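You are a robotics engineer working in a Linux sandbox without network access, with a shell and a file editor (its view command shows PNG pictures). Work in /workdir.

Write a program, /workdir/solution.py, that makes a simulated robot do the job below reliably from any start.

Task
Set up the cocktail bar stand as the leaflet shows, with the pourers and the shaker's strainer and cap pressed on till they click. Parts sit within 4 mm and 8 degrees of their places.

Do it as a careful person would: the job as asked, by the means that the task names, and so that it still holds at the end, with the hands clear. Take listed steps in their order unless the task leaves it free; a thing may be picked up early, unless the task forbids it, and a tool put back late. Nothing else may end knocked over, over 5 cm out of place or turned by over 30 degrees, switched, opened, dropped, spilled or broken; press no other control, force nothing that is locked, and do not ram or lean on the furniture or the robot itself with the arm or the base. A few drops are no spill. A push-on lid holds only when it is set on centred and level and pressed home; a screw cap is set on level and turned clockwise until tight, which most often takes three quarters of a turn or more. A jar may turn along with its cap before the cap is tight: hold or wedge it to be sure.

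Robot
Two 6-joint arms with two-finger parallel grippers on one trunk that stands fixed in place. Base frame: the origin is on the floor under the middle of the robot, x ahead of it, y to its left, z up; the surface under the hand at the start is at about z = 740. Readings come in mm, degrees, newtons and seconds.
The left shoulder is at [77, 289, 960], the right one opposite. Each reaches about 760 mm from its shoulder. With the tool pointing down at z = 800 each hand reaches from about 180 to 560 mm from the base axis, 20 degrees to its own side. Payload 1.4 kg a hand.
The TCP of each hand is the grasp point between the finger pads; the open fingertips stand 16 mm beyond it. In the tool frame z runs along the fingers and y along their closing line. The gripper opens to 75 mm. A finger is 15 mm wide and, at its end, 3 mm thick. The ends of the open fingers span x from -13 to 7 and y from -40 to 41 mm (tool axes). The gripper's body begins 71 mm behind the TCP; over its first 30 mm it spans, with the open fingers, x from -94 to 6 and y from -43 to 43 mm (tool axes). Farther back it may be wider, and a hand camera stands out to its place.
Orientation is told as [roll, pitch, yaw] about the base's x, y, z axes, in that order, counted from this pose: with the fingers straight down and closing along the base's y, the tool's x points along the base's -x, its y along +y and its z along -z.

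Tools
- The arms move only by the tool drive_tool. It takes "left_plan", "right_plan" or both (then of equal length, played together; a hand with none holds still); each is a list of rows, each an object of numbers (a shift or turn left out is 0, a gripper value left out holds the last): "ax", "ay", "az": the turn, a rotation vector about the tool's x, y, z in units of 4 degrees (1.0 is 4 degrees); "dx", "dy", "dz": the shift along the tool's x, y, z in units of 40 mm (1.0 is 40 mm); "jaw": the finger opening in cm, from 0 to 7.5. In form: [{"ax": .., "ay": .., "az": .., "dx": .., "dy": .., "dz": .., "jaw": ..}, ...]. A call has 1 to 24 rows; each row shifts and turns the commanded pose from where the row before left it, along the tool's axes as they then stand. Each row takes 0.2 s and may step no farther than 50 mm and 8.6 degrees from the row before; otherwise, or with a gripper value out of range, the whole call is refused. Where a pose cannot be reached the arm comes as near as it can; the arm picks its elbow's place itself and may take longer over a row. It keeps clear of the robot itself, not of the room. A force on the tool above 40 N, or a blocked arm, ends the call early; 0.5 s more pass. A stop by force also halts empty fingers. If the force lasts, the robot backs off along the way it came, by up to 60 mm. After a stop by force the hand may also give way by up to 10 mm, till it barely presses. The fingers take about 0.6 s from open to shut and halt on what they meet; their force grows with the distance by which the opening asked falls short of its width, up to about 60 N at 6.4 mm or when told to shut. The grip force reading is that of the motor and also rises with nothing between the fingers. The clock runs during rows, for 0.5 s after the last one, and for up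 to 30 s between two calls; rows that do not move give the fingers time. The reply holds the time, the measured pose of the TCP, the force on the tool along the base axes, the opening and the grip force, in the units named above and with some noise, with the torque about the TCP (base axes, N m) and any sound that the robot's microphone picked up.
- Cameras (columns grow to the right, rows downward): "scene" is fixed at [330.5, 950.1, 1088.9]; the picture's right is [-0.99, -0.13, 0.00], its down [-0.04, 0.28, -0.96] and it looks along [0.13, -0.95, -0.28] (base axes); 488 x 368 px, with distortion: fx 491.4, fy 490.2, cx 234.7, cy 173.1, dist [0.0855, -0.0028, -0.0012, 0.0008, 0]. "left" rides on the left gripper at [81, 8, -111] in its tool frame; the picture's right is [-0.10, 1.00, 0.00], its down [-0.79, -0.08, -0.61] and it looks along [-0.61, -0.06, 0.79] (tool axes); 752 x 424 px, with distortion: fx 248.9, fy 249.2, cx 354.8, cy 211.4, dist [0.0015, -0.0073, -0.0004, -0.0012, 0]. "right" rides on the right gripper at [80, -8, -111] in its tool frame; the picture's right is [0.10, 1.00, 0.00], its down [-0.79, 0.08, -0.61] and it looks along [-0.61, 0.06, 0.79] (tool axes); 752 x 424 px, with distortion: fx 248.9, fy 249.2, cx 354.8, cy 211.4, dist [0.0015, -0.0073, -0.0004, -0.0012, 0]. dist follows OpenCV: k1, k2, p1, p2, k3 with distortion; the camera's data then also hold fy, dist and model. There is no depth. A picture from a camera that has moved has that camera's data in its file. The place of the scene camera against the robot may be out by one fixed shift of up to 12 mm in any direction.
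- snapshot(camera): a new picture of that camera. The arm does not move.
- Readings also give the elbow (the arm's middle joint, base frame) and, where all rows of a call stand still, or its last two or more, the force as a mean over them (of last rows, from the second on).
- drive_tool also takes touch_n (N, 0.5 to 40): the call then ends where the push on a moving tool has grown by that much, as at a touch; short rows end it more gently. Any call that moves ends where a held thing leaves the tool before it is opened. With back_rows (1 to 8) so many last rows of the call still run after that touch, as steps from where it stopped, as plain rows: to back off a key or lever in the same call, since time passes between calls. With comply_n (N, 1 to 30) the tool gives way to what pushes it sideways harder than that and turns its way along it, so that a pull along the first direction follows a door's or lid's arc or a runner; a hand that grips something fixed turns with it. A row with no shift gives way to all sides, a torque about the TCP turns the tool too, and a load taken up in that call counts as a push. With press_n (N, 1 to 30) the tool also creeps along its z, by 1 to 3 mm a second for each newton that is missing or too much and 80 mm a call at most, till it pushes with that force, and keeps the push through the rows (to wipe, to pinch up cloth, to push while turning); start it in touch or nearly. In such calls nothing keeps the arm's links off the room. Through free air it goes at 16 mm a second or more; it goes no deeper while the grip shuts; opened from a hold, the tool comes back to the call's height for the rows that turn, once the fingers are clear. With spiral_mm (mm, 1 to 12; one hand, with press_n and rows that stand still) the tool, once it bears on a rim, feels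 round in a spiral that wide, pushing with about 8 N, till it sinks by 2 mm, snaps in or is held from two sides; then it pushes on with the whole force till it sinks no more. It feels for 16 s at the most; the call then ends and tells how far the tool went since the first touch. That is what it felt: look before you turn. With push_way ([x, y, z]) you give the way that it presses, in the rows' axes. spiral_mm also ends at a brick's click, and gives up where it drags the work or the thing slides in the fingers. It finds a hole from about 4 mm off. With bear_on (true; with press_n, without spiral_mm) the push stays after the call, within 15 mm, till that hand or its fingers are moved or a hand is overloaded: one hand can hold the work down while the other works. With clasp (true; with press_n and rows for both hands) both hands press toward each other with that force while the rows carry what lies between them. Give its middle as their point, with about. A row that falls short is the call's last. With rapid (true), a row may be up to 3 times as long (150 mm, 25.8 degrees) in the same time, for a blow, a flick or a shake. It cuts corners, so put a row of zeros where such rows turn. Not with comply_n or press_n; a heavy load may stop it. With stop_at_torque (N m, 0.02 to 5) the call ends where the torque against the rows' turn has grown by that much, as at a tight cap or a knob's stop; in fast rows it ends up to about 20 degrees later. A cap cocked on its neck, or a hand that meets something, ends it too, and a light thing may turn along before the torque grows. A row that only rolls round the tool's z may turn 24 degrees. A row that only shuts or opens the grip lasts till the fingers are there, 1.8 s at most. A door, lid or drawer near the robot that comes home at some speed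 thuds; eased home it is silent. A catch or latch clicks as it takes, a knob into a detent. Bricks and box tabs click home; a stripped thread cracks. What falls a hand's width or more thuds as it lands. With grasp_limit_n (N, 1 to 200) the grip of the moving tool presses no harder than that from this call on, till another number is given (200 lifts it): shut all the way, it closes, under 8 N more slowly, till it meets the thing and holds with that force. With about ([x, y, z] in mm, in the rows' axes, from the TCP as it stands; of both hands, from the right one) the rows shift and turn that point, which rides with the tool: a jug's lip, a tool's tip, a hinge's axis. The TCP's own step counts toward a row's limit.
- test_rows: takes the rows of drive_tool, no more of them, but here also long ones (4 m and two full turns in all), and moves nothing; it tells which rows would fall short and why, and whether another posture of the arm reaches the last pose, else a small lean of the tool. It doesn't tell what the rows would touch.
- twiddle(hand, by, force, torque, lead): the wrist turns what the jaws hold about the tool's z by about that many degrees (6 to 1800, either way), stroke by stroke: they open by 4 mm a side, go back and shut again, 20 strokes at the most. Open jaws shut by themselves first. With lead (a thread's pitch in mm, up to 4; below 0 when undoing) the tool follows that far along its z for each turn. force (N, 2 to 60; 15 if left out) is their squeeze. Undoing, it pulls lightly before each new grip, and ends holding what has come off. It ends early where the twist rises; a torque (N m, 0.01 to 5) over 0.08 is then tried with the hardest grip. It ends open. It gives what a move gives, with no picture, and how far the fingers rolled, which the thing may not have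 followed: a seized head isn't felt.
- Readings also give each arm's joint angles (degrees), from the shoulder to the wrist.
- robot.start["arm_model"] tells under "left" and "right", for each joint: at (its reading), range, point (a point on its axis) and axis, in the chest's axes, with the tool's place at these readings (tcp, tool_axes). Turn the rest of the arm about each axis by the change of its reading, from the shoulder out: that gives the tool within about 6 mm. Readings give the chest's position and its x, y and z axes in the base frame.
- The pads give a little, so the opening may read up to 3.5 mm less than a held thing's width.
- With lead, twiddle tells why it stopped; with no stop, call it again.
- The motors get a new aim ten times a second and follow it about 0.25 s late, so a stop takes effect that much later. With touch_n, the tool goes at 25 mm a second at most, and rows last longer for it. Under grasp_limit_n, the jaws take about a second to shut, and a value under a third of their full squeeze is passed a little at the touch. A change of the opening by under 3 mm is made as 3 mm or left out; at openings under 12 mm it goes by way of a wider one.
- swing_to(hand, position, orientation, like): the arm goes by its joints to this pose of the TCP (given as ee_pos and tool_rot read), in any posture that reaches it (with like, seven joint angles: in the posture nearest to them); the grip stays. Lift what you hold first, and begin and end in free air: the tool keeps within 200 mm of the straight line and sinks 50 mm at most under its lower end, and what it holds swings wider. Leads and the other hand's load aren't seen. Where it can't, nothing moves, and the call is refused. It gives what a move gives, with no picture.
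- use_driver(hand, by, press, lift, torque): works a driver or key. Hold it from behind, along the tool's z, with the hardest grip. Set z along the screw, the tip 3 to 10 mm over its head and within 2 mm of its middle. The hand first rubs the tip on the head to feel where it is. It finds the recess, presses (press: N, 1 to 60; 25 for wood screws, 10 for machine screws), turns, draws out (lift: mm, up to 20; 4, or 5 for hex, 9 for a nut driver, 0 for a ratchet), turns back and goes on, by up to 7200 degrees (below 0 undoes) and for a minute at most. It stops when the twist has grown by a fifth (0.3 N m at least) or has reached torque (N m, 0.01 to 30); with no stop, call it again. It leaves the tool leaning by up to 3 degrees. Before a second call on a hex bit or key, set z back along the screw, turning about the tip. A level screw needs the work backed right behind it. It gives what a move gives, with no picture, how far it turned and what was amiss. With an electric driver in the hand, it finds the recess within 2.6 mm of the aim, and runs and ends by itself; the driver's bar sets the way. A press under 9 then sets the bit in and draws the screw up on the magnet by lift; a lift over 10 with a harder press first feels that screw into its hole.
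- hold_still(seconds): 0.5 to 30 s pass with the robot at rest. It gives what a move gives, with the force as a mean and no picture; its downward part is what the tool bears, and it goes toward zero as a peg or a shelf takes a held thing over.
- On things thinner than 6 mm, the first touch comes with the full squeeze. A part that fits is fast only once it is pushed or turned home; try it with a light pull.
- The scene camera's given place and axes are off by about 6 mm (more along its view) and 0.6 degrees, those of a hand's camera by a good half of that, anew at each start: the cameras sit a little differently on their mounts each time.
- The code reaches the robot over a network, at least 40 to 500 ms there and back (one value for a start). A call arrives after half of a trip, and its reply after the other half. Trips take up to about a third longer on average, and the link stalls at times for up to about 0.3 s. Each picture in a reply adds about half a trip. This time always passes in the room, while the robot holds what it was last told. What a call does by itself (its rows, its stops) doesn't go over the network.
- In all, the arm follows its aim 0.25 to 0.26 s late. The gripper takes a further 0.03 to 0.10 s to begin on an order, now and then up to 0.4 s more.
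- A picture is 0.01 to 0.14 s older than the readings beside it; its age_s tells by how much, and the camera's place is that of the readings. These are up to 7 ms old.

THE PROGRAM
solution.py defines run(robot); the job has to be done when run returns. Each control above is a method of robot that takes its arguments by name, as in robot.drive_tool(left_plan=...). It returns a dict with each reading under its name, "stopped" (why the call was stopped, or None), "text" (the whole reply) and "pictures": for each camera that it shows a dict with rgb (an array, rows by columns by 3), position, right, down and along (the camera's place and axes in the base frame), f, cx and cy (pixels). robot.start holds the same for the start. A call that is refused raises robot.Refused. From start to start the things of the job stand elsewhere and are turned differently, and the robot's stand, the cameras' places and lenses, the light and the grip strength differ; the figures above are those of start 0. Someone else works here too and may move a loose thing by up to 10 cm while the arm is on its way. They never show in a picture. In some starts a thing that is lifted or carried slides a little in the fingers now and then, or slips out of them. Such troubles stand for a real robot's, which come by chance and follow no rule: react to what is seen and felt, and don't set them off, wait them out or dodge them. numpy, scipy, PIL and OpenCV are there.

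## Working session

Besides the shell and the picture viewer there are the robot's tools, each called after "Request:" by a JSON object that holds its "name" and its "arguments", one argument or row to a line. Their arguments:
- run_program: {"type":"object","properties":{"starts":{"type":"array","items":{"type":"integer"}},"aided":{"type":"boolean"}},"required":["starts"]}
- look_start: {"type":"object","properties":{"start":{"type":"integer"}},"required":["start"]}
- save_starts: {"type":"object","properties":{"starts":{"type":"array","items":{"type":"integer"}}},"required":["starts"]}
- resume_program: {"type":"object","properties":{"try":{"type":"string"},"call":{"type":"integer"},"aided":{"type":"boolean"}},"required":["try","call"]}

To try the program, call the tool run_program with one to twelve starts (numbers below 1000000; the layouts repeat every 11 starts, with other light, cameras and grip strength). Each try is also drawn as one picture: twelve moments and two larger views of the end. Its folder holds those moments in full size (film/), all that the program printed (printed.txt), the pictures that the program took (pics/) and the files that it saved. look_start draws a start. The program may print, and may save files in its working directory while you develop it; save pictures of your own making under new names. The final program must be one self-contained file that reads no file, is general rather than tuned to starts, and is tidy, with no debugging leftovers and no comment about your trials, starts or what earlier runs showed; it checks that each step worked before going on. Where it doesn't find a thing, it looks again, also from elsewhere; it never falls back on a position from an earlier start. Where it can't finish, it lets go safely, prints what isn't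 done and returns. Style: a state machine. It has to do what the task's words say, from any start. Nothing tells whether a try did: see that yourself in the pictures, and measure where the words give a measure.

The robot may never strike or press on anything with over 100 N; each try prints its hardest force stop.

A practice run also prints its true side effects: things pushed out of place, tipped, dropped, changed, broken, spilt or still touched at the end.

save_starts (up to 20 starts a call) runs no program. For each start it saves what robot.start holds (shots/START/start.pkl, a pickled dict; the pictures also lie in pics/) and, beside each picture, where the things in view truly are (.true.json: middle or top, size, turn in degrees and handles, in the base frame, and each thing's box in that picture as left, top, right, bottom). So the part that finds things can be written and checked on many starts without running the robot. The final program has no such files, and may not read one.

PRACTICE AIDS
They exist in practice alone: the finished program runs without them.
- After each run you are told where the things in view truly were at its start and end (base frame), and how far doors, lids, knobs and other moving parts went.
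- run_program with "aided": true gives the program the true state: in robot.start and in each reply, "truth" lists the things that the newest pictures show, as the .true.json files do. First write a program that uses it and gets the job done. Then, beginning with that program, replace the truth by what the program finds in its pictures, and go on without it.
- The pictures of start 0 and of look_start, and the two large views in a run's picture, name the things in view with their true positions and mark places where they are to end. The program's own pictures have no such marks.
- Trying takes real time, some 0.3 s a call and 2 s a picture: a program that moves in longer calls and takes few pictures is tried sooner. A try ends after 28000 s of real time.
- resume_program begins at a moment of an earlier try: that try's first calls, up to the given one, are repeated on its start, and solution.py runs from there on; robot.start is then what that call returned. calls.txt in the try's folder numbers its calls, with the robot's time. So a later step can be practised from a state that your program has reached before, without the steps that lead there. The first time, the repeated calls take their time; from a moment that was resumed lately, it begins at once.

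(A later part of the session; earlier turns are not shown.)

```bash
cd /workdir/dev; wc -l src/*.py; ls; ls ../runs | tail -20
```

```text
   118 src/a_kin.py
   290 src/b_shapes.py
   174 src/c_view.py
   164 src/d_calib.py
   248 src/e_find.py
   246 src/f_move.py
    68 src/g_room.py
   160 src/h_plan.py
   248 src/i_world.py
   141 src/j_handle.py
   164 src/k_job.py
   479 src/l_machine.py
  2500 total
__pycache__
ag.py
ba.py
ba_007_start4.pkl
build.py
cal.pkl
crop.py
du.py
dv.py
e1.py
e2.py
e3.py
e4.py
e5.py
e6.py
ed.py
fitarm.py
fitstand.py
harness.py
ih.py
kin0.py
l.sh
lay.pkl
lg.sh
lib0.py
lib1.py
lib2.py
m.py
mkcal.py
mock.py
mont.py
mw.py
ov.py
p.py
pk.py
pl.py
pool.py
pool2.py
pv.py
py
sn.py
sol.py
src
src_bak1
src_bak2
src_bak3
src_bak4
src_bak5
st.py
st_007_start4.pkl
sw.py
t.py
t1.py
t2.py
t3.py
t4.py
t5.py
tl.py
tr.py
truecam.py
use.sh
x1.py
x10.py
x11.py
x12.py
x13.py
x2.py
x3.py
x4.py
x5.py
x6.py
x7.py
x8.py
x9.py
038_start2
038_start4
038_start5
038_start6
038_start7
039_start4
040_start1
040_start16
040_start18
040_start21
040_start8
040_start9
041_start0
042_start0
043_start13
043_start14
043_start20
043_start27
043_start29
043_start32
```

```bash
cd /workdir/dev; cat src/j_handle.py
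```

```text
# ---------------------------------------------------------------- close looks

PADS = np.array([-3., 0., 7.])


def spot_check(world, part, view, slack):
    """The resting part as a close view shows it; None unless it is there within `slack` mm."""
    height, spread = part.kind.heights[-1], resting_spread(part.body)
    ray = unit(part.body.at(height) - view.eye)
    # A level view cannot tell how far off the part is.
    spread[3:5, 3:5] -= spread[3, 3] * np.outer(ray[:2], ray[:2]) * np.clip(.95 - 4 * ray[2] ** 2, 0, 1)
    seen, _, found = sight(view, part.kind, part.body, world.solids(part), spread)
    return seen if found and norm(seen.at(height) - part.body.at(height)) < slack else None


def from_hand(arm, view):
    """The same picture, posed in the tool's frame."""
    view = view.like(view.rgb)
    view.eye, view.axes = arm.calibration.mount[arm.side]
    return view


def refit_held(world, part, held, view, proof):
    """Where a part sits in the hand, in the tool's frame. It is taken to have slid if that fits `proof` times as well."""
    arm, solids = world.active, world.solids(part)
    own, (tcp, axes) = from_hand(arm, view), arm.calibration.tool(arm.side, view.joints)
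    masked = copy.copy(own)
    masked.free, masked.cache = view.free, {}

    def hidden(points):
        return behind_hand(view.opening, own.eye, points) | hidden_by(solids, view.eye, tcp + points @ axes.T)

    def fit(start, spread):
        body, _, found = fit_body(own, start, spread, PADS, hidden)
        return found * (.15 + max(masked.colour_fill(body, part.kind.colour, 1), 0)), body

    down, spread = np.r_[0, 0, 0, unit(-axes[2] * [1, 0, 1])], spread_along(np.eye(3), [.015, .02, .015], [1.8, .5, 1.8])
    score, body = fit(held, spread)
    say('    in hand', round(score, 3))  #dbg
    if proof:
        slid = max((fit(held.moved(shift=slide * down[3:]), spread + 4 * np.outer(down, down)) for slide in range(-15, 36, 5) if slide),
                   key=lambda fit: fit[0])
        if slid[0] > proof * score:
            say('  SLID', round(slid[0] / (score + 1e-6), 2), slid[1].middle - body.middle)  #dbg
            body = slid[1]
    return body


def tip_stations(world, arm, part, held, axes):
    """Three places of the TCP, apart from each other, where the camera sees a held pin's tip against the bare stand."""
    stand, eye = world.stand, axes @ arm.calibration.mount[arm.side][0]
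    rays = unit(held.at([0, -8, 12, 24]) @ axes.T - eye)
    along, back = np.mgrid[-150:151:10, 40:101:15].reshape(2, -1, 1)
    tcp = stand.origin - 62 * stand.axes[:, 0] + along * stand.axes[:, 1] - back * rays[0] - axes @ held.foot
    axes = np.array([axes] * len(tcp))
    joints = arm.joints_for(tcp, axes)
    good = joint_room(joints) > 1.5
    tcp, back, eyes = tcp[good], back[good, 0], tcp[good] + eye
    gaps, _ = clearance(world.obstacles(part), arm.side, joints[good], tcp, axes[good], np.vstack([hand_balls(arm.opening), held.balls()]))
    grounds = eyes[:, None] + rays * ((stand.origin[2] - eyes[:, 2:]) / rays[:, 2])[..., None]
    clutter = hidden_by(world.solids(part)[1:], np.repeat(eyes, len(rays), axis=0), grounds.reshape(-1, 3), 8).reshape(-1, len(rays))
    costs = (clutter | ~stand.under(grounds)).sum(1) + (18 - gaps).clip(0) - back / 60 + norm(tcp - arm.pose[0]) / 120
    stations = []
    while len(stations) < 3 and (costs < 12).any():
        stations.append(tcp[costs.argmin()])
        costs = costs + 99 * (norm(grounds[:, 0] - grounds[costs.argmin(), 0]) < 9)
    return sorted(stations, key=lambda station: station[1])


def refit_tip(arm, held, views):
    """A held pin, swung about its head to where its rod ends. The rod must show bright against the dark stand."""
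    eye, length = arm.calibration.mount[arm.side][0], (PADS - held.foot) @ held.axis
    head, width = held.at(length), held.shape.radius_at(20) + 1.4
    side = unit(np.cross(held.axis, eye - head))
    heights, offsets = np.mgrid[-34:46:.5, -12:12:.2]
    places = held.at(heights) + (offsets * (1 - heights / length))[..., None] * side

    def ridge(view):
        left, middle, right = (cv2.blur(np.log(sample(view.contrast(), view.project(places + shift * side))[..., 0] + .05), (5, 3))
                               for shift in (-width, 0, width))
        return (middle - np.maximum(left, right)).clip(-.05, .25)

    total = np.cumsum(np.median([ridge(from_hand(arm, view)) for view in views], axis=0), axis=0)
    ends = np.arange(16, len(total) - 44)
    score = (total[ends + 44] - total[ends]) / 44 + (total[ends + 16] - 2 * total[ends] + total[ends - 16]) / 16
    score -= .03 * np.hypot(heights[ends] / 12, offsets[ends] / 6)
    row, column = np.unravel_index(score.argmax(), score.shape)
    say('    tip score', round(score.max(), 2))  #dbg
    if score.max() < .06:
        return held
    ray = unit(places[ends[row], column] - eye)
    nearest = (head - eye) @ ray
    tip = eye + ray * (nearest + np.sqrt(max(length ** 2 + nearest ** 2 - norm(head - eye) ** 2, 0)))
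    return held.moved(turn(np.cross(held.axis, unit(head - tip))), 0, head)


def sight_label(world, part):
    """The bottle, facing as close views of its label's edges show."""
    body = part.body
    outs = heading(np.array([-LABEL_REACH, LABEL_REACH])) @ body.axes.T

    def sides(eyes):
        toward = unit(eyes - body.middle)
        return (toward @ outs.T).max(1) > .8 * np.sqrt(1 - (toward @ body.axis) ** 2).clip(.55)

    views = world.look_at(body.at(LABEL_HEIGHTS.mean()) + body.shape.radius * outs, 2, distances=(170, 260), height=70, sides=sides)
    for view in views:
        seen = spot_check(world, part, view, 10) or body
        view.eye = view.eye + body.middle - seen.middle
        say('    label view', ang(find_label([view], body, world.solids(part), 4).axes @ body.axes.T))  #dbg
    return find_label(views, body, world.solids(part), 4) if views else body


def find_place(world, part, spot, held, view):
    """The body that the held part will be in its socket, where this view shows that."""
    twist, _, found = world.fit_stand(view, part, held)
    shift = (twist[3:] + np.cross(twist[:3], spot.body.foot - world.stand.origin)) * (found > .15)
    say('    stand', shift, round(found, 2))  #dbg
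    if found < .3 and world.follow_stand([view], part, held):
        raise Trouble('the stand has been moved')
    if spot.rim:
        rim = spot.rim.moved(shift=shift)
        others = [held.carried(*world.calibration.tool(view.side, view.joints))]
        others += [solid for solid in world.solids(part) if solid is not spot.rim]
        top = rim.at(rim.shape.length)
        seen, _, found = fit_body(view, rim, spread_along(np.eye(3), [.005] * 3, [1.2, 1.2, .2]), top,
                                  lambda points: hidden_by(others, view.eye, points), (2, 1.2))
        say('    rim', seen.at(rim.shape.length) - top, round(found, 2))  #dbg
        shift = shift + (seen.at(rim.shape.length) - top) * (found > .2)
    return spot.body.moved(shift=shift)


def square_up(world, view):
    """Pose a view anew, so that it shows the stand in its known place."""
    twist, _, found = world.fit_stand(view)
    if found > .2:
        back = turn(-twist[:3])
        view.eye, view.axes = world.stand.origin + back @ (view.eye - world.stand.origin - twist[3:]), back @ view.axes
    return found > .2
```

```bash
cd /workdir/dev; cat src/l_machine.py
```

```text
# ---------------------------------------------------------------- the state machine

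class Job:
    """Each state is a method that does one thing, checks it, and names the next state."""

    PATIENCE = 9
    LABEL_TOLERANCE = np.radians(4)
    AIMS_OFF = (0, 0, 1, -1, 0, 2, -2, 1, -1, 0, 3, -3)

    def __init__(self, robot):
        self.world = World(robot)
        self.setbacks, self.twists = dict.fromkeys([None, *STEPS], 0), dict.fromkeys(STEPS, 0)
        self.step = self.part = self.route = self.arm = self.grip = self.axes = self.spot = self.place = None
        self.after_grasp, self.in_hand, self.attempts, self.clicks = None, False, 0, {}
        self.to_fetch, self.cleared, self.doubted, self.askew, self.reviews = [], [], [], [], 0
        self.early = self.misjudged = self.disturbed = False

    # ------------------------------------------------------------ deciding what to do

    def survey(self):
        self.world.survey(min(20 * self.setbacks[None], 40))
        self.to_fetch = [part for part in self.world.parts if walled_in(self.world, part)]
        return self.choose

    def is_done(self, step):
        part = self.world.seated(step.name)
        return part is not None and part.done

    def can_try(self, step):
        return self.setbacks[step.name] < self.PATIENCE and (step.base is None or self.is_done(STEPS[step.base]))

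    def choose(self):
        self.early = bool(self.to_fetch)
        for parts, state in ((self.to_fetch, self.plan_fetch), (self.doubted, self.make_sure), (self.askew, self.plan_straighten)):
            if parts:
                self.part = parts.pop()
                self.step = next(step for step in STEPS.values() if step.kind is self.part.kind and self.part.seat in (None, step.name))
                return state
        self.part, self.step = None, next((step for step in STEPS.values() if not self.is_done(step) and self.can_try(step)), None)
        if self.step is None:
            return self.review if self.disturbed and self.reviews < 4 else self.finish
        if self.world.lost:
            return self.search
        self.part = self.world.seated(self.step.name)
        return self.plan if self.part is None else self.plan_press if self.step.base else self.check_label

    def search(self):
        self.world.search(*self.world.lost.pop())
        return self.choose

    def plan(self):
        world, step = self.world, self.step
        parts = [part for part in world.parts if part.kind is step.kind and not part.seat]
        if not parts:
            world.lost.append((step.kind, None))
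            self.setbacks[step.name] += 2
            raise Trouble('the part was not found')
        if step.kind.shape is BOTTLE:
            parts[0].body = sight_label(world, parts[0])
        plans = []
        for staged in (False, True):
            for part in parts:
                if not staged or min(plan[0] for plan in plans) > 16:
                    route = routes(world, step, part, staged)
                    plans.append((*route.first_pick(present_spot(part), self.noise()), route, part))
        cost, self.arm, self.grip, spin, self.route, self.part = min(plans, key=lambda plan: plan[0])
        say(step.name, 'cost', round(cost, 1), self.arm.side, 'axis', self.grip.held.axis, 'at', self.part.body.middle)  #dbg
        if cost > 45:
            self.to_fetch = [part for part in in_the_way(world, self.part) if part.kind not in self.cleared][:1]
            self.cleared += [part.kind for part in self.to_fetch]
        return self.choose if self.to_fetch else self.start_grasp(cost, spin, self.lift)

    def any_route(self):
        route = routes(self.world, self.step, self.part, True)
        return route.stop_short() if self.early else route

    def plan_fetch(self):
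        """Put a part down in the open before its turn: one that would be walled in later, or one that is in the way."""
        self.route = self.any_route()
        cost, self.arm, self.grip, spin = self.route.first_pick(present_spot(self.part), 0)
        say('fetch', self.part.kind.name, 'cost', round(cost, 1), self.arm.side, 'axis', self.grip.held.axis, 'at', self.part.body.middle)  #dbg
        return self.start_grasp(cost, spin, self.lift)

    def noise(self):
        """After a setback, chance has a say in the plan, so that a way that failed is not simply repeated."""
        return 1.5 * self.setbacks[self.step.name]

    def plan_in_seat(self, goal, after_grasp):
        """Choose a grip on a seated part that also suits it as the body `goal`."""
        self.route = Route(self.world.arms, SEATED_GRIPS[goal.shape], [Spot(goal)], self.world.obstacles(self.part))
        cost, self.arm, self.grip, spin = self.route.first_pick(Spot(self.part.body), self.noise())
        say('  regrip cost', round(cost, 1), self.arm.side, 'axis', self.grip.held.axis)  #dbg
        return self.start_grasp(cost, spin, after_grasp)

    def plan_press(self):
        self.part.done = self.world.clicks() > self.clicks[self.step.name]
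        return self.choose if self.part.done else self.plan_in_seat(self.part.body, self.press)

    def plan_straighten(self):
        self.place = Body(self.part.kind.shape, seat_of(self.world, self.step).body.foot, UP, self.part.body.front)
        return self.plan_in_seat(self.place, self.twist)

    def start_grasp(self, cost, spin, after_grasp):
        if not np.isfinite(cost):
            raise Trouble('no arm can take the part')
        self.axes, self.after_grasp, self.spot = self.grip.poses(self.part.body, spin)[1], after_grasp, None
        return self.approach

    # ------------------------------------------------------------ picking up

    def approach(self):
        world, part = self.world, self.part
        tcp, axes = nearest_pose(self.grip, part.body, self.axes)
        world.travel(self.arm, tcp + hover_height(part.body, self.grip, axes) * UP, axes, jaw=self.grip.opening)
        view = self.arm.look()
        body = spot_check(world, part, view, 9 + self.setbacks[self.step.name])
        if body is None and in_sight(view, part.body.edges(view.eye)[0], world.solids(part)).mean() > .3:
            raise Trouble('the part is not where it was')
        part.body = body or part.body
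        return self.grasp

    def grasp(self):
        arm, grip, body = self.arm, self.grip, self.part.body
        tcp, axes = nearest_pose(grip, body, self.axes)
        self.disturbed = True
        arm.slide(tcp + (hover_height(body, grip, axes) - 12) * UP, axes, 4)
        arm.line_up(tcp, axes, PADS, 3, (1.2, 1.2, 2.5, .025, .025, .04), 5, 6)
        arm.sink(PADS, (tcp + axes @ PADS)[2])
        say('  at grip', *perr(arm, tcp, axes, PADS))  #dbg
        if (arm.place_of(PADS) - tcp - axes @ PADS)[2] > 5:
            raise Trouble('the hand did not get down to the part')
        arm.set_jaw(0)
        say('  closed', arm.opening, round(grip.width, 1))  #dbg
        if not max(grip.width - 6, grip.width / 2 - 1.5) < arm.opening < grip.width + 4:
            raise Trouble('the fingers did not close on the part')
        held = body.seen_from(*arm.pose)
        off_centre = held.middle[1] if abs(held.axis[1]) > .9 else held.at((PADS - held.foot) @ held.axis)[1]
        self.grip, self.in_hand = grip.holding(held.moved(shift=[0, -off_centre, 0])), True
        return self.after_grasp

    def look_in_hand(self, hanging):
        view = self.arm.look()
        if self.step.entry is not PIN:
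            held = refit_held(self.world, self.part, self.grip.held, view, hanging * (1.15 if self.misjudged else 1.5))
            say('   held', held.foot - self.grip.held.foot, ang(held.axes @ self.grip.held.axes.T), truth(self.part.kind, held.carried(*self.arm.pose)))  #dbg
            keep(view, ('held_' if hanging else 'try_') + self.part.kind.name, held=held, was=self.grip.held, mount=self.arm.calibration.mount[self.arm.side])  #dbg
            self.grip = self.grip.holding(held)
        return view

    def lift(self):
        self.arm.lift(present_spot(self.part).rise + 5, 5)
        self.look_in_hand(True)
        return self.carry

    # ------------------------------------------------------------ putting in

    def go_over(self, cost, spot, spin):
        say('  put cost', round(cost, 1), spot.body.foot, spot.body.axis)  #dbg
        if not np.isfinite(cost):
            raise Trouble('there is no spot for the part in this grip')
        self.spot, self.attempts, self.misjudged, self.clicks[self.step.name] = spot, 0, False, self.world.clicks()
        tcp, self.axes = self.grip.poses(spot.body, spin)
        self.world.travel(self.arm, tcp + spot.rise * UP, self.axes, self.part, self.grip.held)
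        return self.set_down if not spot.depth else self.sight_tip if self.step.entry is PIN else self.insert

    def carry(self):
        return self.go_over(*self.route.next_put(self.arm, self.grip, self.noise()))

    def put_away(self):
        """Free the hand on the table. A part that can't stand is set on its foot only if it can't be laid down."""
        spots = table_spots(self.world, self.part, True, True)
        costs = np.array([stance_costs(self.arm, self.grip, spot, self.world.obstacles(self.part))
                          + 30 * (spot.body.lies == spot.body.shape.stands) for spot in spots])
        spot, spin = np.unravel_index(costs.argmin(), costs.shape)
        return self.go_over(costs[spot, spin], spots[spot], SPINS[spin])

    def level_part(self):
        """Turn the tool so that the part, as it now sits in it, is upright, if the arm reaches that."""
        tcp, axes = nearest_pose(self.grip, self.spot.body, self.axes)
        if joint_room(self.arm.joints_for(tcp + [0 * UP, self.spot.rise * UP], np.array([axes] * 2))).min() > 1:
            self.axes = axes

    def along(self):
        """The level direction in which the camera looks, and so tells least."""
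        return unit(np.cross(UP, self.axes[:, 1]))

    def sight_place(self, hanging):
        view = self.look_in_hand(hanging)
        off = self.AIMS_OFF[self.attempts] * self.step.entry.stride * self.along()
        self.place = find_place(self.world, self.part, self.spot, self.grip.held, view).moved(shift=off)
        self.level_part()

    def mouth(self):
        return self.place.at(self.spot.depth)

    def sunk(self):
        """How far the foot is below the socket's mouth."""
        return self.mouth()[2] - self.arm.place_of(self.grip.held.foot)[2]

    def lengthen(self, amount):
        """The part stands out of the fingers by that much more than was thought."""
        self.grip = self.grip.holding(self.grip.held.moved(shift=-amount * self.grip.held.axis))

    def entry_way(self):
        """The way to draw the foot, a new one for each try. A tall part is drawn across, since it would swing between the pads."""
        arm, held, along = self.arm, self.grip.held, self.along()
        tall = (PADS - held.foot) @ held.axis > 60
        first, second = (np.cross(UP, along), along) if tall else (along, np.cross(UP, along))

        def ease(way):
            tcp, axes, _ = self.step.entry.path(held, self.axes, self.mouth(), way)
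            joints = arm.joints_for(tcp, axes)
            gaps, _ = clearance(self.world.obstacles(self.part), arm.side, joints, tcp, axes, self.grip.balls)
            return min(joint_room(joints).min(), 6, np.nan_to_num(gaps.min()))

        ways = sorted(((ease(way) + 4 * liked, way) for liked, way in ((1, first), (1, -first), (0, second), (0, -second))
                       if ease(way) > .5), key=lambda choice: -choice[0])
        if not ways:
            raise OutOfReach('there is no room to work the part in')
        return ways[self.attempts % min(len(ways), 2 + self.attempts // 4)][1]

    def insert(self):
        arm, entry = self.arm, self.step.entry
        self.sight_place(True)
        held, way = self.grip.held, self.entry_way()
        tcp, axes, forces = entry.path(held, self.axes, self.mouth(), way)
        start = tcp[0] + held.shape.profile[0, 1] * np.sin(entry.tilt) * UP
        arm.slide(start + 10 * UP, axes[0], 4, pivot=held.foot)
        left = arm.line_up(start, axes[0], held.foot, 4, (1., 1., 2.5, .03, .03, .05), 6)
        arm.sink(held.foot, self.mouth()[2] - 4.5)
        touch = self.sunk()
        say('  touch', round(left, 1), 'way', round(way @ self.along()), (arm.place_of(held.foot) - self.mouth()) @ np.column_stack([way, np.cross(UP, way), UP]))  #dbg
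        if touch < -4.5:
            return self.withdraw
        arm.trace(arm.joints_for(tcp - touch * UP, axes), free=False, load=arm.loading(forces, held.foot))
        self.sight_place(False)
        say('    foot', (arm.place_of(self.grip.held.foot) - self.mouth()) @ np.column_stack([way, np.cross(UP, way), UP]), arm.reply[arm.side + '_contact_force'])  #dbg
        return self.lower if self.sunk() > max(3, min(touch, 4) + 2.2) else self.withdraw

    def sight_tip(self):
        """A pin's tip shows best high over the stand's front edge, where the steel mirrors the light table."""
        world, arm, held, views = self.world, self.arm, self.grip.held, []
        for tcp in tip_stations(world, arm, self.part, held, self.axes):
            with contextlib.suppress(OutOfReach):
                world.travel(arm, tcp, self.axes, self.part, held)
                views.append(arm.look())
        if views:
            self.grip = self.grip.holding(refit_tip(arm, held, views))
            seen = self.grip.held  #dbg
            say('  tip', len(views), seen.foot - held.foot, truth(self.part.kind, seen.carried(*arm.pose)), 'mine', seen.carried(*arm.pose).axis * 57.3)  #dbg
            for view in views: keep(view, 'tip_' + self.part.kind.name, held=seen, was=held, mount=arm.calibration.mount[arm.side])  #dbg
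        self.level_part()
        world.travel(arm, self.spot.body.foot + self.spot.rise * UP - self.axes @ self.grip.held.foot, self.axes, self.part, self.grip.held)
        return self.peck

    def peck(self):
        """Aim the tip at the hole along the shoulder's arc, and dip it in."""
        arm, foot = self.arm, self.grip.held.foot
        for tries in (0, 10, 6, 6):
            self.sight_place(True)
            before = arm.read
            left = arm.line_up(self.mouth() - self.axes @ foot, self.axes, foot, 5, (.6, .6, 2.5, .05, .05, .2), tries)
            if tries and left < 1.3 and np.abs(arm.read - before).max() < .01:
                break
        arm.sink(foot, self.mouth()[2] - 8, 5)
        say('  peck', round(left, 1), (arm.place_of(foot) - self.mouth()) @ np.column_stack([self.along(), self.axes[:, 1], UP]))  #dbg
        return self.lower if self.sunk() > 6 else self.withdraw

    def withdraw(self):
        """Back off for another try. Where the foot came to rest tells how far it stands out of the fingers."""
        self.attempts += 1
        sunk = self.sunk()
        self.misjudged = not -5 < sunk < self.spot.depth + 4
        self.lengthen(.8 * np.clip(-.5 - sunk, -3, 5))
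        self.arm.relax()
        self.arm.lift(14 + max(sunk, 0), 4)
        if self.attempts >= (len(self.AIMS_OFF) if self.step.entry is PIN else 7):
            raise Trouble('the part does not go in')
        return self.sight_tip if self.step.entry is PIN else self.insert

    def lower(self):
        arm, held = self.arm, self.grip.held
        tcp = self.place.foot - self.axes @ held.foot
        arm.trace(arm.line(tcp - 3 * UP, self.axes, 2, held.foot), free=False, load=arm.loading(-self.step.entry.push * UP, held.foot))
        self.sight_place(False)
        say('    foot', arm.place_of(self.grip.held.foot) - self.mouth(), arm.reply[arm.side + '_contact_force'])  #dbg
        off = norm((arm.place_of(self.grip.held.foot) - self.mouth())[:2])
        if off > 9 or not self.step.entry.enough * self.spot.depth < self.sunk() < self.spot.depth + 7:
            return self.withdraw
        self.take_spot()
        return self.release

    def take_spot(self):
        """The part that was held is now in the socket."""
        self.part.body = Body(self.part.kind.shape, self.spot.body.foot, UP, self.grip.held.carried(*self.arm.pose).front)
        if self.spot is self.route.spots[0]:
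            self.part.seat = self.step.name
            self.part.done = self.step.base is None and self.part.kind.shape is not BOTTLE

    def press(self):
        """Push in ever harder pulses till the click. A soft arm that keeps up a hard push counts as blocked."""
        arm, part, step = self.arm, self.part, self.step
        load, part.body = arm.loading(-UP, self.grip.held.foot), seat_of(self.world, step).body
        if part.kind.shape is POURER:
            self.world.seated(step.base).done = False
        for force in range(8, 33, 4):
            arm.drive([arm.read + arm.trail[:, 0] + push * load for push in (force, force, force, 8)])
            say('  press', force, arm.place_of(self.grip.held.foot) - part.body.foot, round(arm.reply[arm.side + '_contact_force'][2]))  #dbg
            if self.world.clicks() > self.clicks[step.name]:
                part.done = True
                return self.release
        raise Trouble('the part did not click')

    def set_down(self):
        arm = self.arm
        self.look_in_hand(True)
        self.level_part()
        tcp = self.spot.body.foot - self.axes @ self.grip.held.foot
        arm.slide(tcp + 5 * UP, self.axes, 3, free=False)
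        arm.sink(PADS, (tcp + self.axes @ PADS)[2] - 4, 3)
        body = self.grip.held.carried(*arm.pose)
        self.part.body = Body(body.shape, self.spot.body.foot + (body.middle - self.spot.body.middle) * [1, 1, 0], self.spot.body.axis, body.front)
        say('  set down', body.foot - self.spot.body.foot, body.axis)  #dbg
        return self.release

    def release(self):
        arm = self.arm
        arm.relax()
        self.in_hand = False
        arm.set_jaw(self.grip.opening)
        arm.lift(hover_height(self.part.body, self.grip, arm.pose[1]), 6)
        return self.inspect

    # ------------------------------------------------------------ checking

    def inspect(self):
        body = spot_check(self.world, self.part, self.arm.look(), 7)
        if body is None:
            return self.make_sure
        if not self.part.seat:
            self.part.body = body
        return self.choose

    def make_sure(self):
        """Look at a part in doubt from three sides, and give it up for lost if it isn't there."""
        world, part = self.world, self.part
        views = world.look_closely(part.kind, part.body)
        if len(views) < 2:
            return self.choose
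        if part.seat:
            world.follow_stand(views)
        score, body = confirm(views, part.kind, part.body, world.solids(part))
        say('  make sure', round(score, 2), body.middle - part.body.middle, truth(part.kind, body))  #dbg
        if not score or norm(body.middle - part.body.middle) > (16 if part.seat else 24):
            world.lose(part)
            self.part = None
            raise Trouble('the part is lost')
        if not part.seat or self.step.base and not part.done:
            part.body = body
        return self.choose

    def check_label(self):
        part = self.part
        seen = sight_label(self.world, part)
        part.body = Body(BOTTLE, seat_of(self.world, self.step).body.foot, UP, seen.front)
        error = wrap(self.world.stand.yaw - np.arctan2(*-seen.front[1::-1]))
        say('  label error', np.degrees(error).round(1), truth(part.kind, seen), 'stand', np.degrees(self.world.calibration.state[2]).round(1))  #dbg
        part.done = abs(error) < self.LABEL_TOLERANCE
        if part.done:
            return self.choose
        self.twists[self.step.name] += 1
        if self.twists[self.step.name] > 15:
            raise Trouble('the label does not come to the front')
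        self.place = part.body.moved(turn(np.clip(error, -.7, .7) * UP), 0, part.body.foot)
        return self.plan_in_seat(self.place, self.twist)

    def twist(self):
        """Turn a seated part to face as `place` does. It is raised a little, which also frees one that is wedged askew."""
        arm, foot = self.arm, self.grip.held.foot
        tcp, axes = self.grip.poses(Body(self.part.kind.shape, arm.place_of(foot), UP, self.place.front), np.eye(3))
        self.part.body = self.place
        arm.slide(tcp + 3 * UP, axes, 4, free=False, pivot=foot)
        arm.settle(tcp + 2 * UP, axes, PADS, (2, 2, 2.5, .04, .04, .015), 4)
        return self.release

    def review(self):
        """Look the whole stand over for parts that are missing or askew. The first time, each label is checked again."""
        world, parts = self.world, [part for part in self.world.parts if part.seat]
        self.reviews, self.disturbed = self.reviews + 1, False
        views = parts and world.look_at(np.array([part.body.at(part.kind.heights[-1]) for part in parts]), 5, distances=(190, 270), height=110)
        if not views:
            return self.finish
        world.follow_stand(views)
        squared, offsets = [view for view in views if square_up(world, view)], {}
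        for part in parts:
            step = STEPS[part.seat]
            part.body = Body(part.kind.shape, seat_of(world, step).body.foot, UP, part.body.front)
            score, body = confirm(squared, part.kind, part.body, world.solids(part))
            say('  review', part.seat, round(score, 2), body.middle - part.body.middle, truth(part.kind, part.body))  #dbg
            offsets[part.seat] = norm((body.middle - part.body.middle)[:2])
            if score < .6 and not step.base:
                self.doubted.append(part)
            part.done &= self.reviews > 1 or part.kind.shape is not BOTTLE
        self.askew = [part for part in parts if STEPS[part.seat].entry is WELL and part not in self.doubted
                      and all(offsets.get(name, np.inf) > 4 for name in stack_on(part.seat))]
        return self.choose

    # ------------------------------------------------------------ mending and ending

    def note(self, trouble):
        name = self.step and self.step.name
        print(f'{name or "the stand"}: {trouble}')
        self.setbacks[name] += 1
        if self.setbacks[name] > self.PATIENCE + 6:
            return self.report
        if self.step:
            return self.recover
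        return self.choose if self.world.parts else self.survey

    def recover(self):
        arm, part = self.arm, self.part
        if part is None:
            return self.choose
        if self.in_hand:
            return self.release if part.seat else self.try_again if arm.opening > self.grip.width / 2 else self.after_slip
        if arm is self.world.active:
            self.back_off()
        return self.make_sure

    def back_off(self):
        arm, body = self.arm, self.part.body
        arm.relax()
        arm.set_jaw(max(arm.opening, self.grip.opening))
        arm.lift(min(body.at(body.shape.length)[2] + 50 - arm.pose[0][2], 70), 6)

    def try_again(self):
        """The part is still in the hand: try anew, every other time by way of the table."""
        arm, setbacks = self.arm, self.setbacks[self.step.name]
        arm.relax()
        if setbacks > self.PATIENCE + 3:
            arm.sink(self.grip.held.foot, TABLE, 8)
            self.part.body = self.grip.held.carried(*arm.pose)
            return self.release
        arm.lift(min(TABLE + 150 - arm.place_of(self.grip.held.foot)[2], 35), 5)
        self.look_in_hand(True)
        self.route = self.any_route()
        return self.carry if self.can_try(self.step) and (setbacks % 2 or self.step.entry is PIN) else self.put_away

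    def after_slip(self):
        """The part has left the hand. Right over a socket it may have fallen in."""
        part, spot = self.part, self.spot
        part.body, self.in_hand = self.grip.held.carried(*self.arm.pose), False
        fell_in = spot and spot.depth and spot.body.shape is part.kind.shape and norm((part.body.foot - spot.body.foot)[:2]) < 12
        if fell_in:
            self.take_spot()
        else:
            self.world.lose(part)
        self.back_off()
        return self.make_sure if fell_in else self.choose

    def finish(self):
        self.world.park()
        return self.report

    def report(self):
        undone = [name for name, step in STEPS.items() if not self.is_done(step)]
        print('Not done: ' + ', '.join(undone) if undone else 'The stand is set up.')


def run(robot):
    job = Job(robot)
    state = job.survey
    while state:
        try:
            state = state()
        except (Trouble, robot.Refused, ValueError, IndexError, cv2.error) as trouble:
            state = job.note(trouble)
```

```bash
cd /workdir/dev; cat src/f_move.py
```

```text
# ---------------------------------------------------------------- driving an arm

class Trouble(Exception):
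    """A step went wrong in a way that a fresh look and a new try may mend."""


class OutOfReach(Trouble):
    """The arm cannot get there."""


class Arm:
    """One arm, driven by its joints: `aim` is what the motors are told, `read` is where they have got to."""

    STIFFNESS = np.array([80., 80., 80., 10., 10., 10.])
    SLIP = np.radians([.08, .15, .2, .15, .1, .1])

    def __init__(self, robot, side, calibration):
        self.robot, self.side, self.calibration = robot, side, calibration
        self.clicks = self.rows = 0
        self.take(robot.start)
        self.aim = self.read
        # Each joint trails its aim by a bias, plus its friction in the way it last moved. Both are learnt.
        self.trail = np.radians([(0, .3), (-.3, 1.3), (-.2, .5), (0, .7), (0, .7), (0, .5)])
        self.trail_doubt = np.radians([.1, .4, .25, .25, .2, .2])[:, None, None] ** 2 * np.eye(2)

    def listen(self, reply):
        self.clicks += any(sound in str(reply.get('heard')) for sound in ('snap', 'click'))
        return reply

    def take(self, reply):
        self.reply, self.opening = self.listen(reply), reply[f'{self.side}_width']
        azimuth, shoulder, _, elbow, pitch, swing, roll = np.radians(reply[f'{self.side}_joint angles'])
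        mirror = -SIGN[self.side]
        self.read = np.array([mirror * azimuth, shoulder, elbow, pitch, mirror * (np.pi / 2 - swing), mirror * roll])
        self.sharpen(reply[f'{self.side}_ee_pos'], read_axes(reply[f'{self.side}_tool_rot']), np.zeros(3), .0005)

    def sharpen(self, place, axes, point, doubt):
        """Readings are rounded; the told place of a point of the tool, with the tool's axes, sharpens the joints'."""
        noise = np.array([.04] * 3 + [.0005] * 3)
        tcp, now, _ = forward(self.side, self.read)
        misfit = np.r_[place - tcp - now @ point, turn_of(axes @ now.T)] / noise
        slope = self.jacobian(point) / noise[:, None]
        self.read = self.read + np.linalg.solve(slope.T @ slope + np.eye(6) / doubt ** 2, slope.T @ misfit)

    def tool(self, read):
        return self.calibration.tool(self.side, self.calibration.flexed(self.side, read))

    def joints_for(self, tcp, axes):
        return self.calibration.joints_for(self.side, tcp, axes)

    @property
    def pose(self):
        return self.calibration.tool(self.side, self.calibration.flexed(self.side, self.read, self.aim - self.read))

    def look(self):
        picture = self.listen(self.robot.snapshot(camera=self.side))['pictures'][self.side]
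        place, axes = self.calibration.told_mount[self.side]
        self.sharpen(picture['position'], picture_axes(picture) @ axes.T, place, .001)
        view = View(picture, self.side, self.calibration.flexed(self.side, self.read, self.aim - self.read), self.opening)
        self.calibration.pose_view(view)
        view.mask_hand(*self.calibration.mount[self.side])
        view.learn_wood()
        return view

    def rest(self):
        """Make the present reading the aim. The aim is only reckoned from the rows, so it drifts, and a stop loses it."""
        tcp, axes, _ = forward(self.side, self.read)
        aim = self.read
        self.take(self.robot.swing_to(hand=self.side, position=tcp.tolist(), like=self.reply[f'{self.side}_joint angles'],
                                      orientation=Rotation.from_matrix(axes @ FINGERS_DOWN).as_euler('xyz', True).tolist()))
        self.aim, self.rows = aim, 0

    def regain(self, path):
        """Rest after a call that ended early. Hard by the robot's own body that is refused, so first go back along the path."""
        for _ in range(4):
            try:
                return self.rest()
            except self.robot.Refused:
                self.aim, back = self.read, path[max(norm(path - self.read).argmin() - 1, 0)]
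                self.play(self.rows_for([back])[:24])
                self.aim = back

    def paced(self, path, step):
        """The path cut into rows of at most `step` mm, and of as much turn as suits that."""
        tcp, axes, _ = forward(self.side, path)
        lengths = np.maximum(norm(np.diff(tcp, axis=0)), 330 * norm(turn_of(axes[:-1].transpose(0, 2, 1) @ axes[1:])))
        along = np.r_[0, np.cumsum(lengths + 1e-6)]
        marks = np.linspace(0, along[-1], int(along[-1] / step) + 2)[1:]
        return np.column_stack([np.interp(marks, along, joint) for joint in path.T])

    def rows_for(self, aims):
        aims = np.vstack([self.aim, *(self.paced(np.array(pair), 44) for pair in zip([self.aim, *aims], aims))])
        tcp, axes, _ = forward(self.side, aims)
        back = axes[:-1].transpose(0, 2, 1)
        steps = np.c_[apply(back, np.diff(tcp, axis=0)) / 40, np.degrees(turn_of(back @ axes[1:])) / 4]
        return [dict(zip(('dx', 'dy', 'dz', 'ax', 'ay', 'az'), step)) for step in steps.tolist()]

    def play(self, rows):
        self.rows += len(rows)
        self.take(self.robot.drive_tool(**{f'{self.side}_plan': rows}))

    def drive(self, aims, jaw=None):
        """Play one row for each aim. The fingers close to `jaw` at the start, or open to it at the end."""
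        opens = int(jaw is not None and jaw > self.opening + 2)
        if opens and len(aims) > 1:
            aims = [*aims, aims[-1]]
        rows = self.rows_for(aims)
        if jaw is not None:
            rows[-opens]['jaw'] = float(np.clip(jaw, 0, 75)) / 10
        for first in range(0, len(rows), 24):
            self.play(rows[first:first + 24])
            why = self.reply['stopped']
            if why or any('reach' in key for key in self.reply):
                self.regain(np.vstack([self.aim, aims]))
                raise Trouble(why) if why else OutOfReach(f'the {self.side} arm fell short')
        self.aim = aims[-1]

    def relax(self):
        """Stop pushing on whatever the tool touches."""
        self.drive([self.read + self.trail[:, 0]])

    def place_of(self, point):
        tcp, axes = self.pose
        return tcp + axes @ point

    def set_jaw(self, opening):
        self.drive([self.aim], opening)

    def with_friction(self, path):
        """The aims that make the joints follow `path`, and the way in which each joint moved last."""
        bias, friction = self.trail.T
        way, aims = np.clip((self.aim - self.read - bias) / friction, -1, 1), []
        for before, now in zip([self.read, *path], path):
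            way = np.clip(way + (now - before) / .002, -1, 1)
            aims.append(now + bias + way * friction)
        return aims, way

    def learn_friction(self, way, moved):
        for k in np.flatnonzero(moved & (np.abs(way) == 1)):
            row, doubt = np.array([1., way[k]]), self.trail_doubt[k] + np.diag([.001, .0005]) ** 2
            gain = doubt @ row / (row @ doubt @ row + .005 ** 2)
            self.trail[k] += gain * np.clip(self.aim[k] - self.read[k] - row @ self.trail[k], -.012, .012)
            self.trail_doubt[k] = doubt - np.outer(gain, row @ doubt)
        self.trail[:, 1] = self.trail[:, 1].clip(.003, .045)

    def follow(self, corners, step, jaw=None, free=True):
        """Go by the joints through the corners, easing into each. `free` says that nothing will be touched."""
        path, before = [], self.read
        for start, end in zip([self.read, *corners], corners):
            rows = self.paced(start + np.linspace(0, 1, 20)[:, None] * (end - start), step)
            path += [*rows[:-1], end + .25 * (np.vstack([start, rows])[-2] - end), end]
        self.trace(np.array(path), jaw, free)

    def loading(self, force, point):
        """How far the aims must lie beyond the joints for `point` of the tool to push with `force`."""
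        return force @ self.jacobian(point)[:3] / 1000 / self.STIFFNESS

    def trace(self, path, jaw=None, free=True, load=0.):
        if not joint_room(path).min() > min(-1, joint_room(self.read) - 1):
            raise OutOfReach(f'a move is out of the {self.side} arm\'s reach')
        aims, way = self.with_friction(path)
        aims = np.array(aims) + load
        before = np.vstack([self.read, path])[max(len(path) - 4, 0)]
        self.drive(aims, jaw)
        if free:
            self.learn_friction(way, way * (self.read - before) > .01)

    def line(self, tcp, axes, step, pivot=np.zeros(3)):
        """Readings along a straight move of `pivot`, a point in the tool's frame."""
        start, start_axes = self.tool(self.read)
        rotation = turn_of(axes @ start_axes.T)
        first, last = start + start_axes @ pivot, tcp + axes @ pivot
        share = np.linspace(0, 1, int(max(norm(last - first), 200 * norm(rotation)) / step) + 2)[1:, None]
        axes = turn(share * rotation) @ start_axes
        return self.joints_for(first + share * (last - first) - axes @ pivot, axes)

    def slide(self, tcp, axes, step, free=True, pivot=np.zeros(3)):
        self.trace(self.line(tcp, axes, step, pivot), free=free)

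    def lift(self, height, step=8):
        """Go straight up, as far as the arm reaches."""
        tcp, axes = self.tool(self.read)
        path = self.line(tcp + max(height, 1) * UP, axes, step)
        path = path[np.minimum.accumulate(joint_room(path)) > -1]
        if len(path):
            with contextlib.suppress(OutOfReach):
                self.trace(path, free=False)

    def dip(self, point, depth):
        """Lower a point of the tool by the shoulder alone, so that no other joint slips."""
        bias, friction = self.trail[1]
        start = max(self.aim[1], self.read[1] + bias + .6 * friction)
        aims = np.tile(self.aim, (7, 1))
        aims[:, 1] = np.linspace(start, max(start, self.read[1] + bias + friction) - depth / self.jacobian(point)[2, 1], len(aims))
        self.drive(aims)

    def sink(self, point, level, stride=4.):
        """Lower a point of the tool to a level, or until it rests on something."""
        stalls, height = 0, self.place_of(point)[2]
        while stalls < 2 and height > level + .8:
            depth, before = min(height - level, stride), height
            self.dip(point, depth)
            height = self.place_of(point)[2]
            stalls = stalls + 1 if before - height < .3 * depth else 0

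    def line_up(self, tcp, axes, point, height, within, tries, step=2):
        """Bring `point` of the tool to where a dip by `height` takes it to its place in this pose. Gives what settle gives."""
        fall = self.jacobian(point)[:3, 1]
        tcp = tcp + height * fall / fall[2]
        if norm(tcp + axes @ point - self.place_of(point)) > 4:
            self.slide(tcp, axes, step, free=False, pivot=point)
        return self.settle(tcp, axes, point, within, tries, fall)

    def jacobian(self, point):
        """How a point of the tool shifts (mm) and the tool turns with each joint."""
        tcp, axes, _ = forward(self.side, self.read + 1e-5 * np.eye(7, 6))
        place = tcp + axes @ point
        return np.c_[place[:6] - place[6], turn_of(axes[:6] @ axes[6].T)].T / 1e-5

    def settle(self, tcp, axes, point, within, tries, fall=-UP):
        """Nudge the joints until `point` of the tool is where this pose has it. Gives what is left, in tolerances.

        Sideways errors count as they will be once the point has gone on along `fall` to its proper height.
        """
        weights, (bias, friction) = np.eye(6), self.trail.T
        weights[:2, 2] = -fall[:2] / fall[2]
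        weights /= np.array(within)[:, None]
        for count in range(tries + 1):
            now, now_axes = self.pose
            error = weights @ np.r_[tcp + axes @ point - now - now_axes @ point, turn_of(axes @ now_axes.T)]
            blocked = (np.abs(self.aim - self.read - bias) > friction + .03).any()
            if norm(error) < 1 or count == tries or blocked:
                return norm(error)
            slope = weights @ self.jacobian(point)
            # Few joints should move, since each one that does may slip too far.
            choices = []
            for moving in np.mgrid[(slice(2),) * 6].reshape(6, -1).T[1:]:
                used = slope * moving
                change = np.linalg.solve(used.T @ used + np.eye(6) / .03 ** 2, used.T @ error)
                choices.append((norm(error - used @ change) ** 2 + ((used * self.SLIP) ** 2).sum(), change))
            change = min(choices, key=lambda choice: choice[0])[1]
            way, lag = np.sign(change), self.aim - self.read - bias
            push = np.maximum(way * lag, .85 * friction) + np.maximum(.8 * np.abs(change), .6 * self.SLIP)
            self.drive([self.read + bias + np.where(way, way * push, .8 * lag)])
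```

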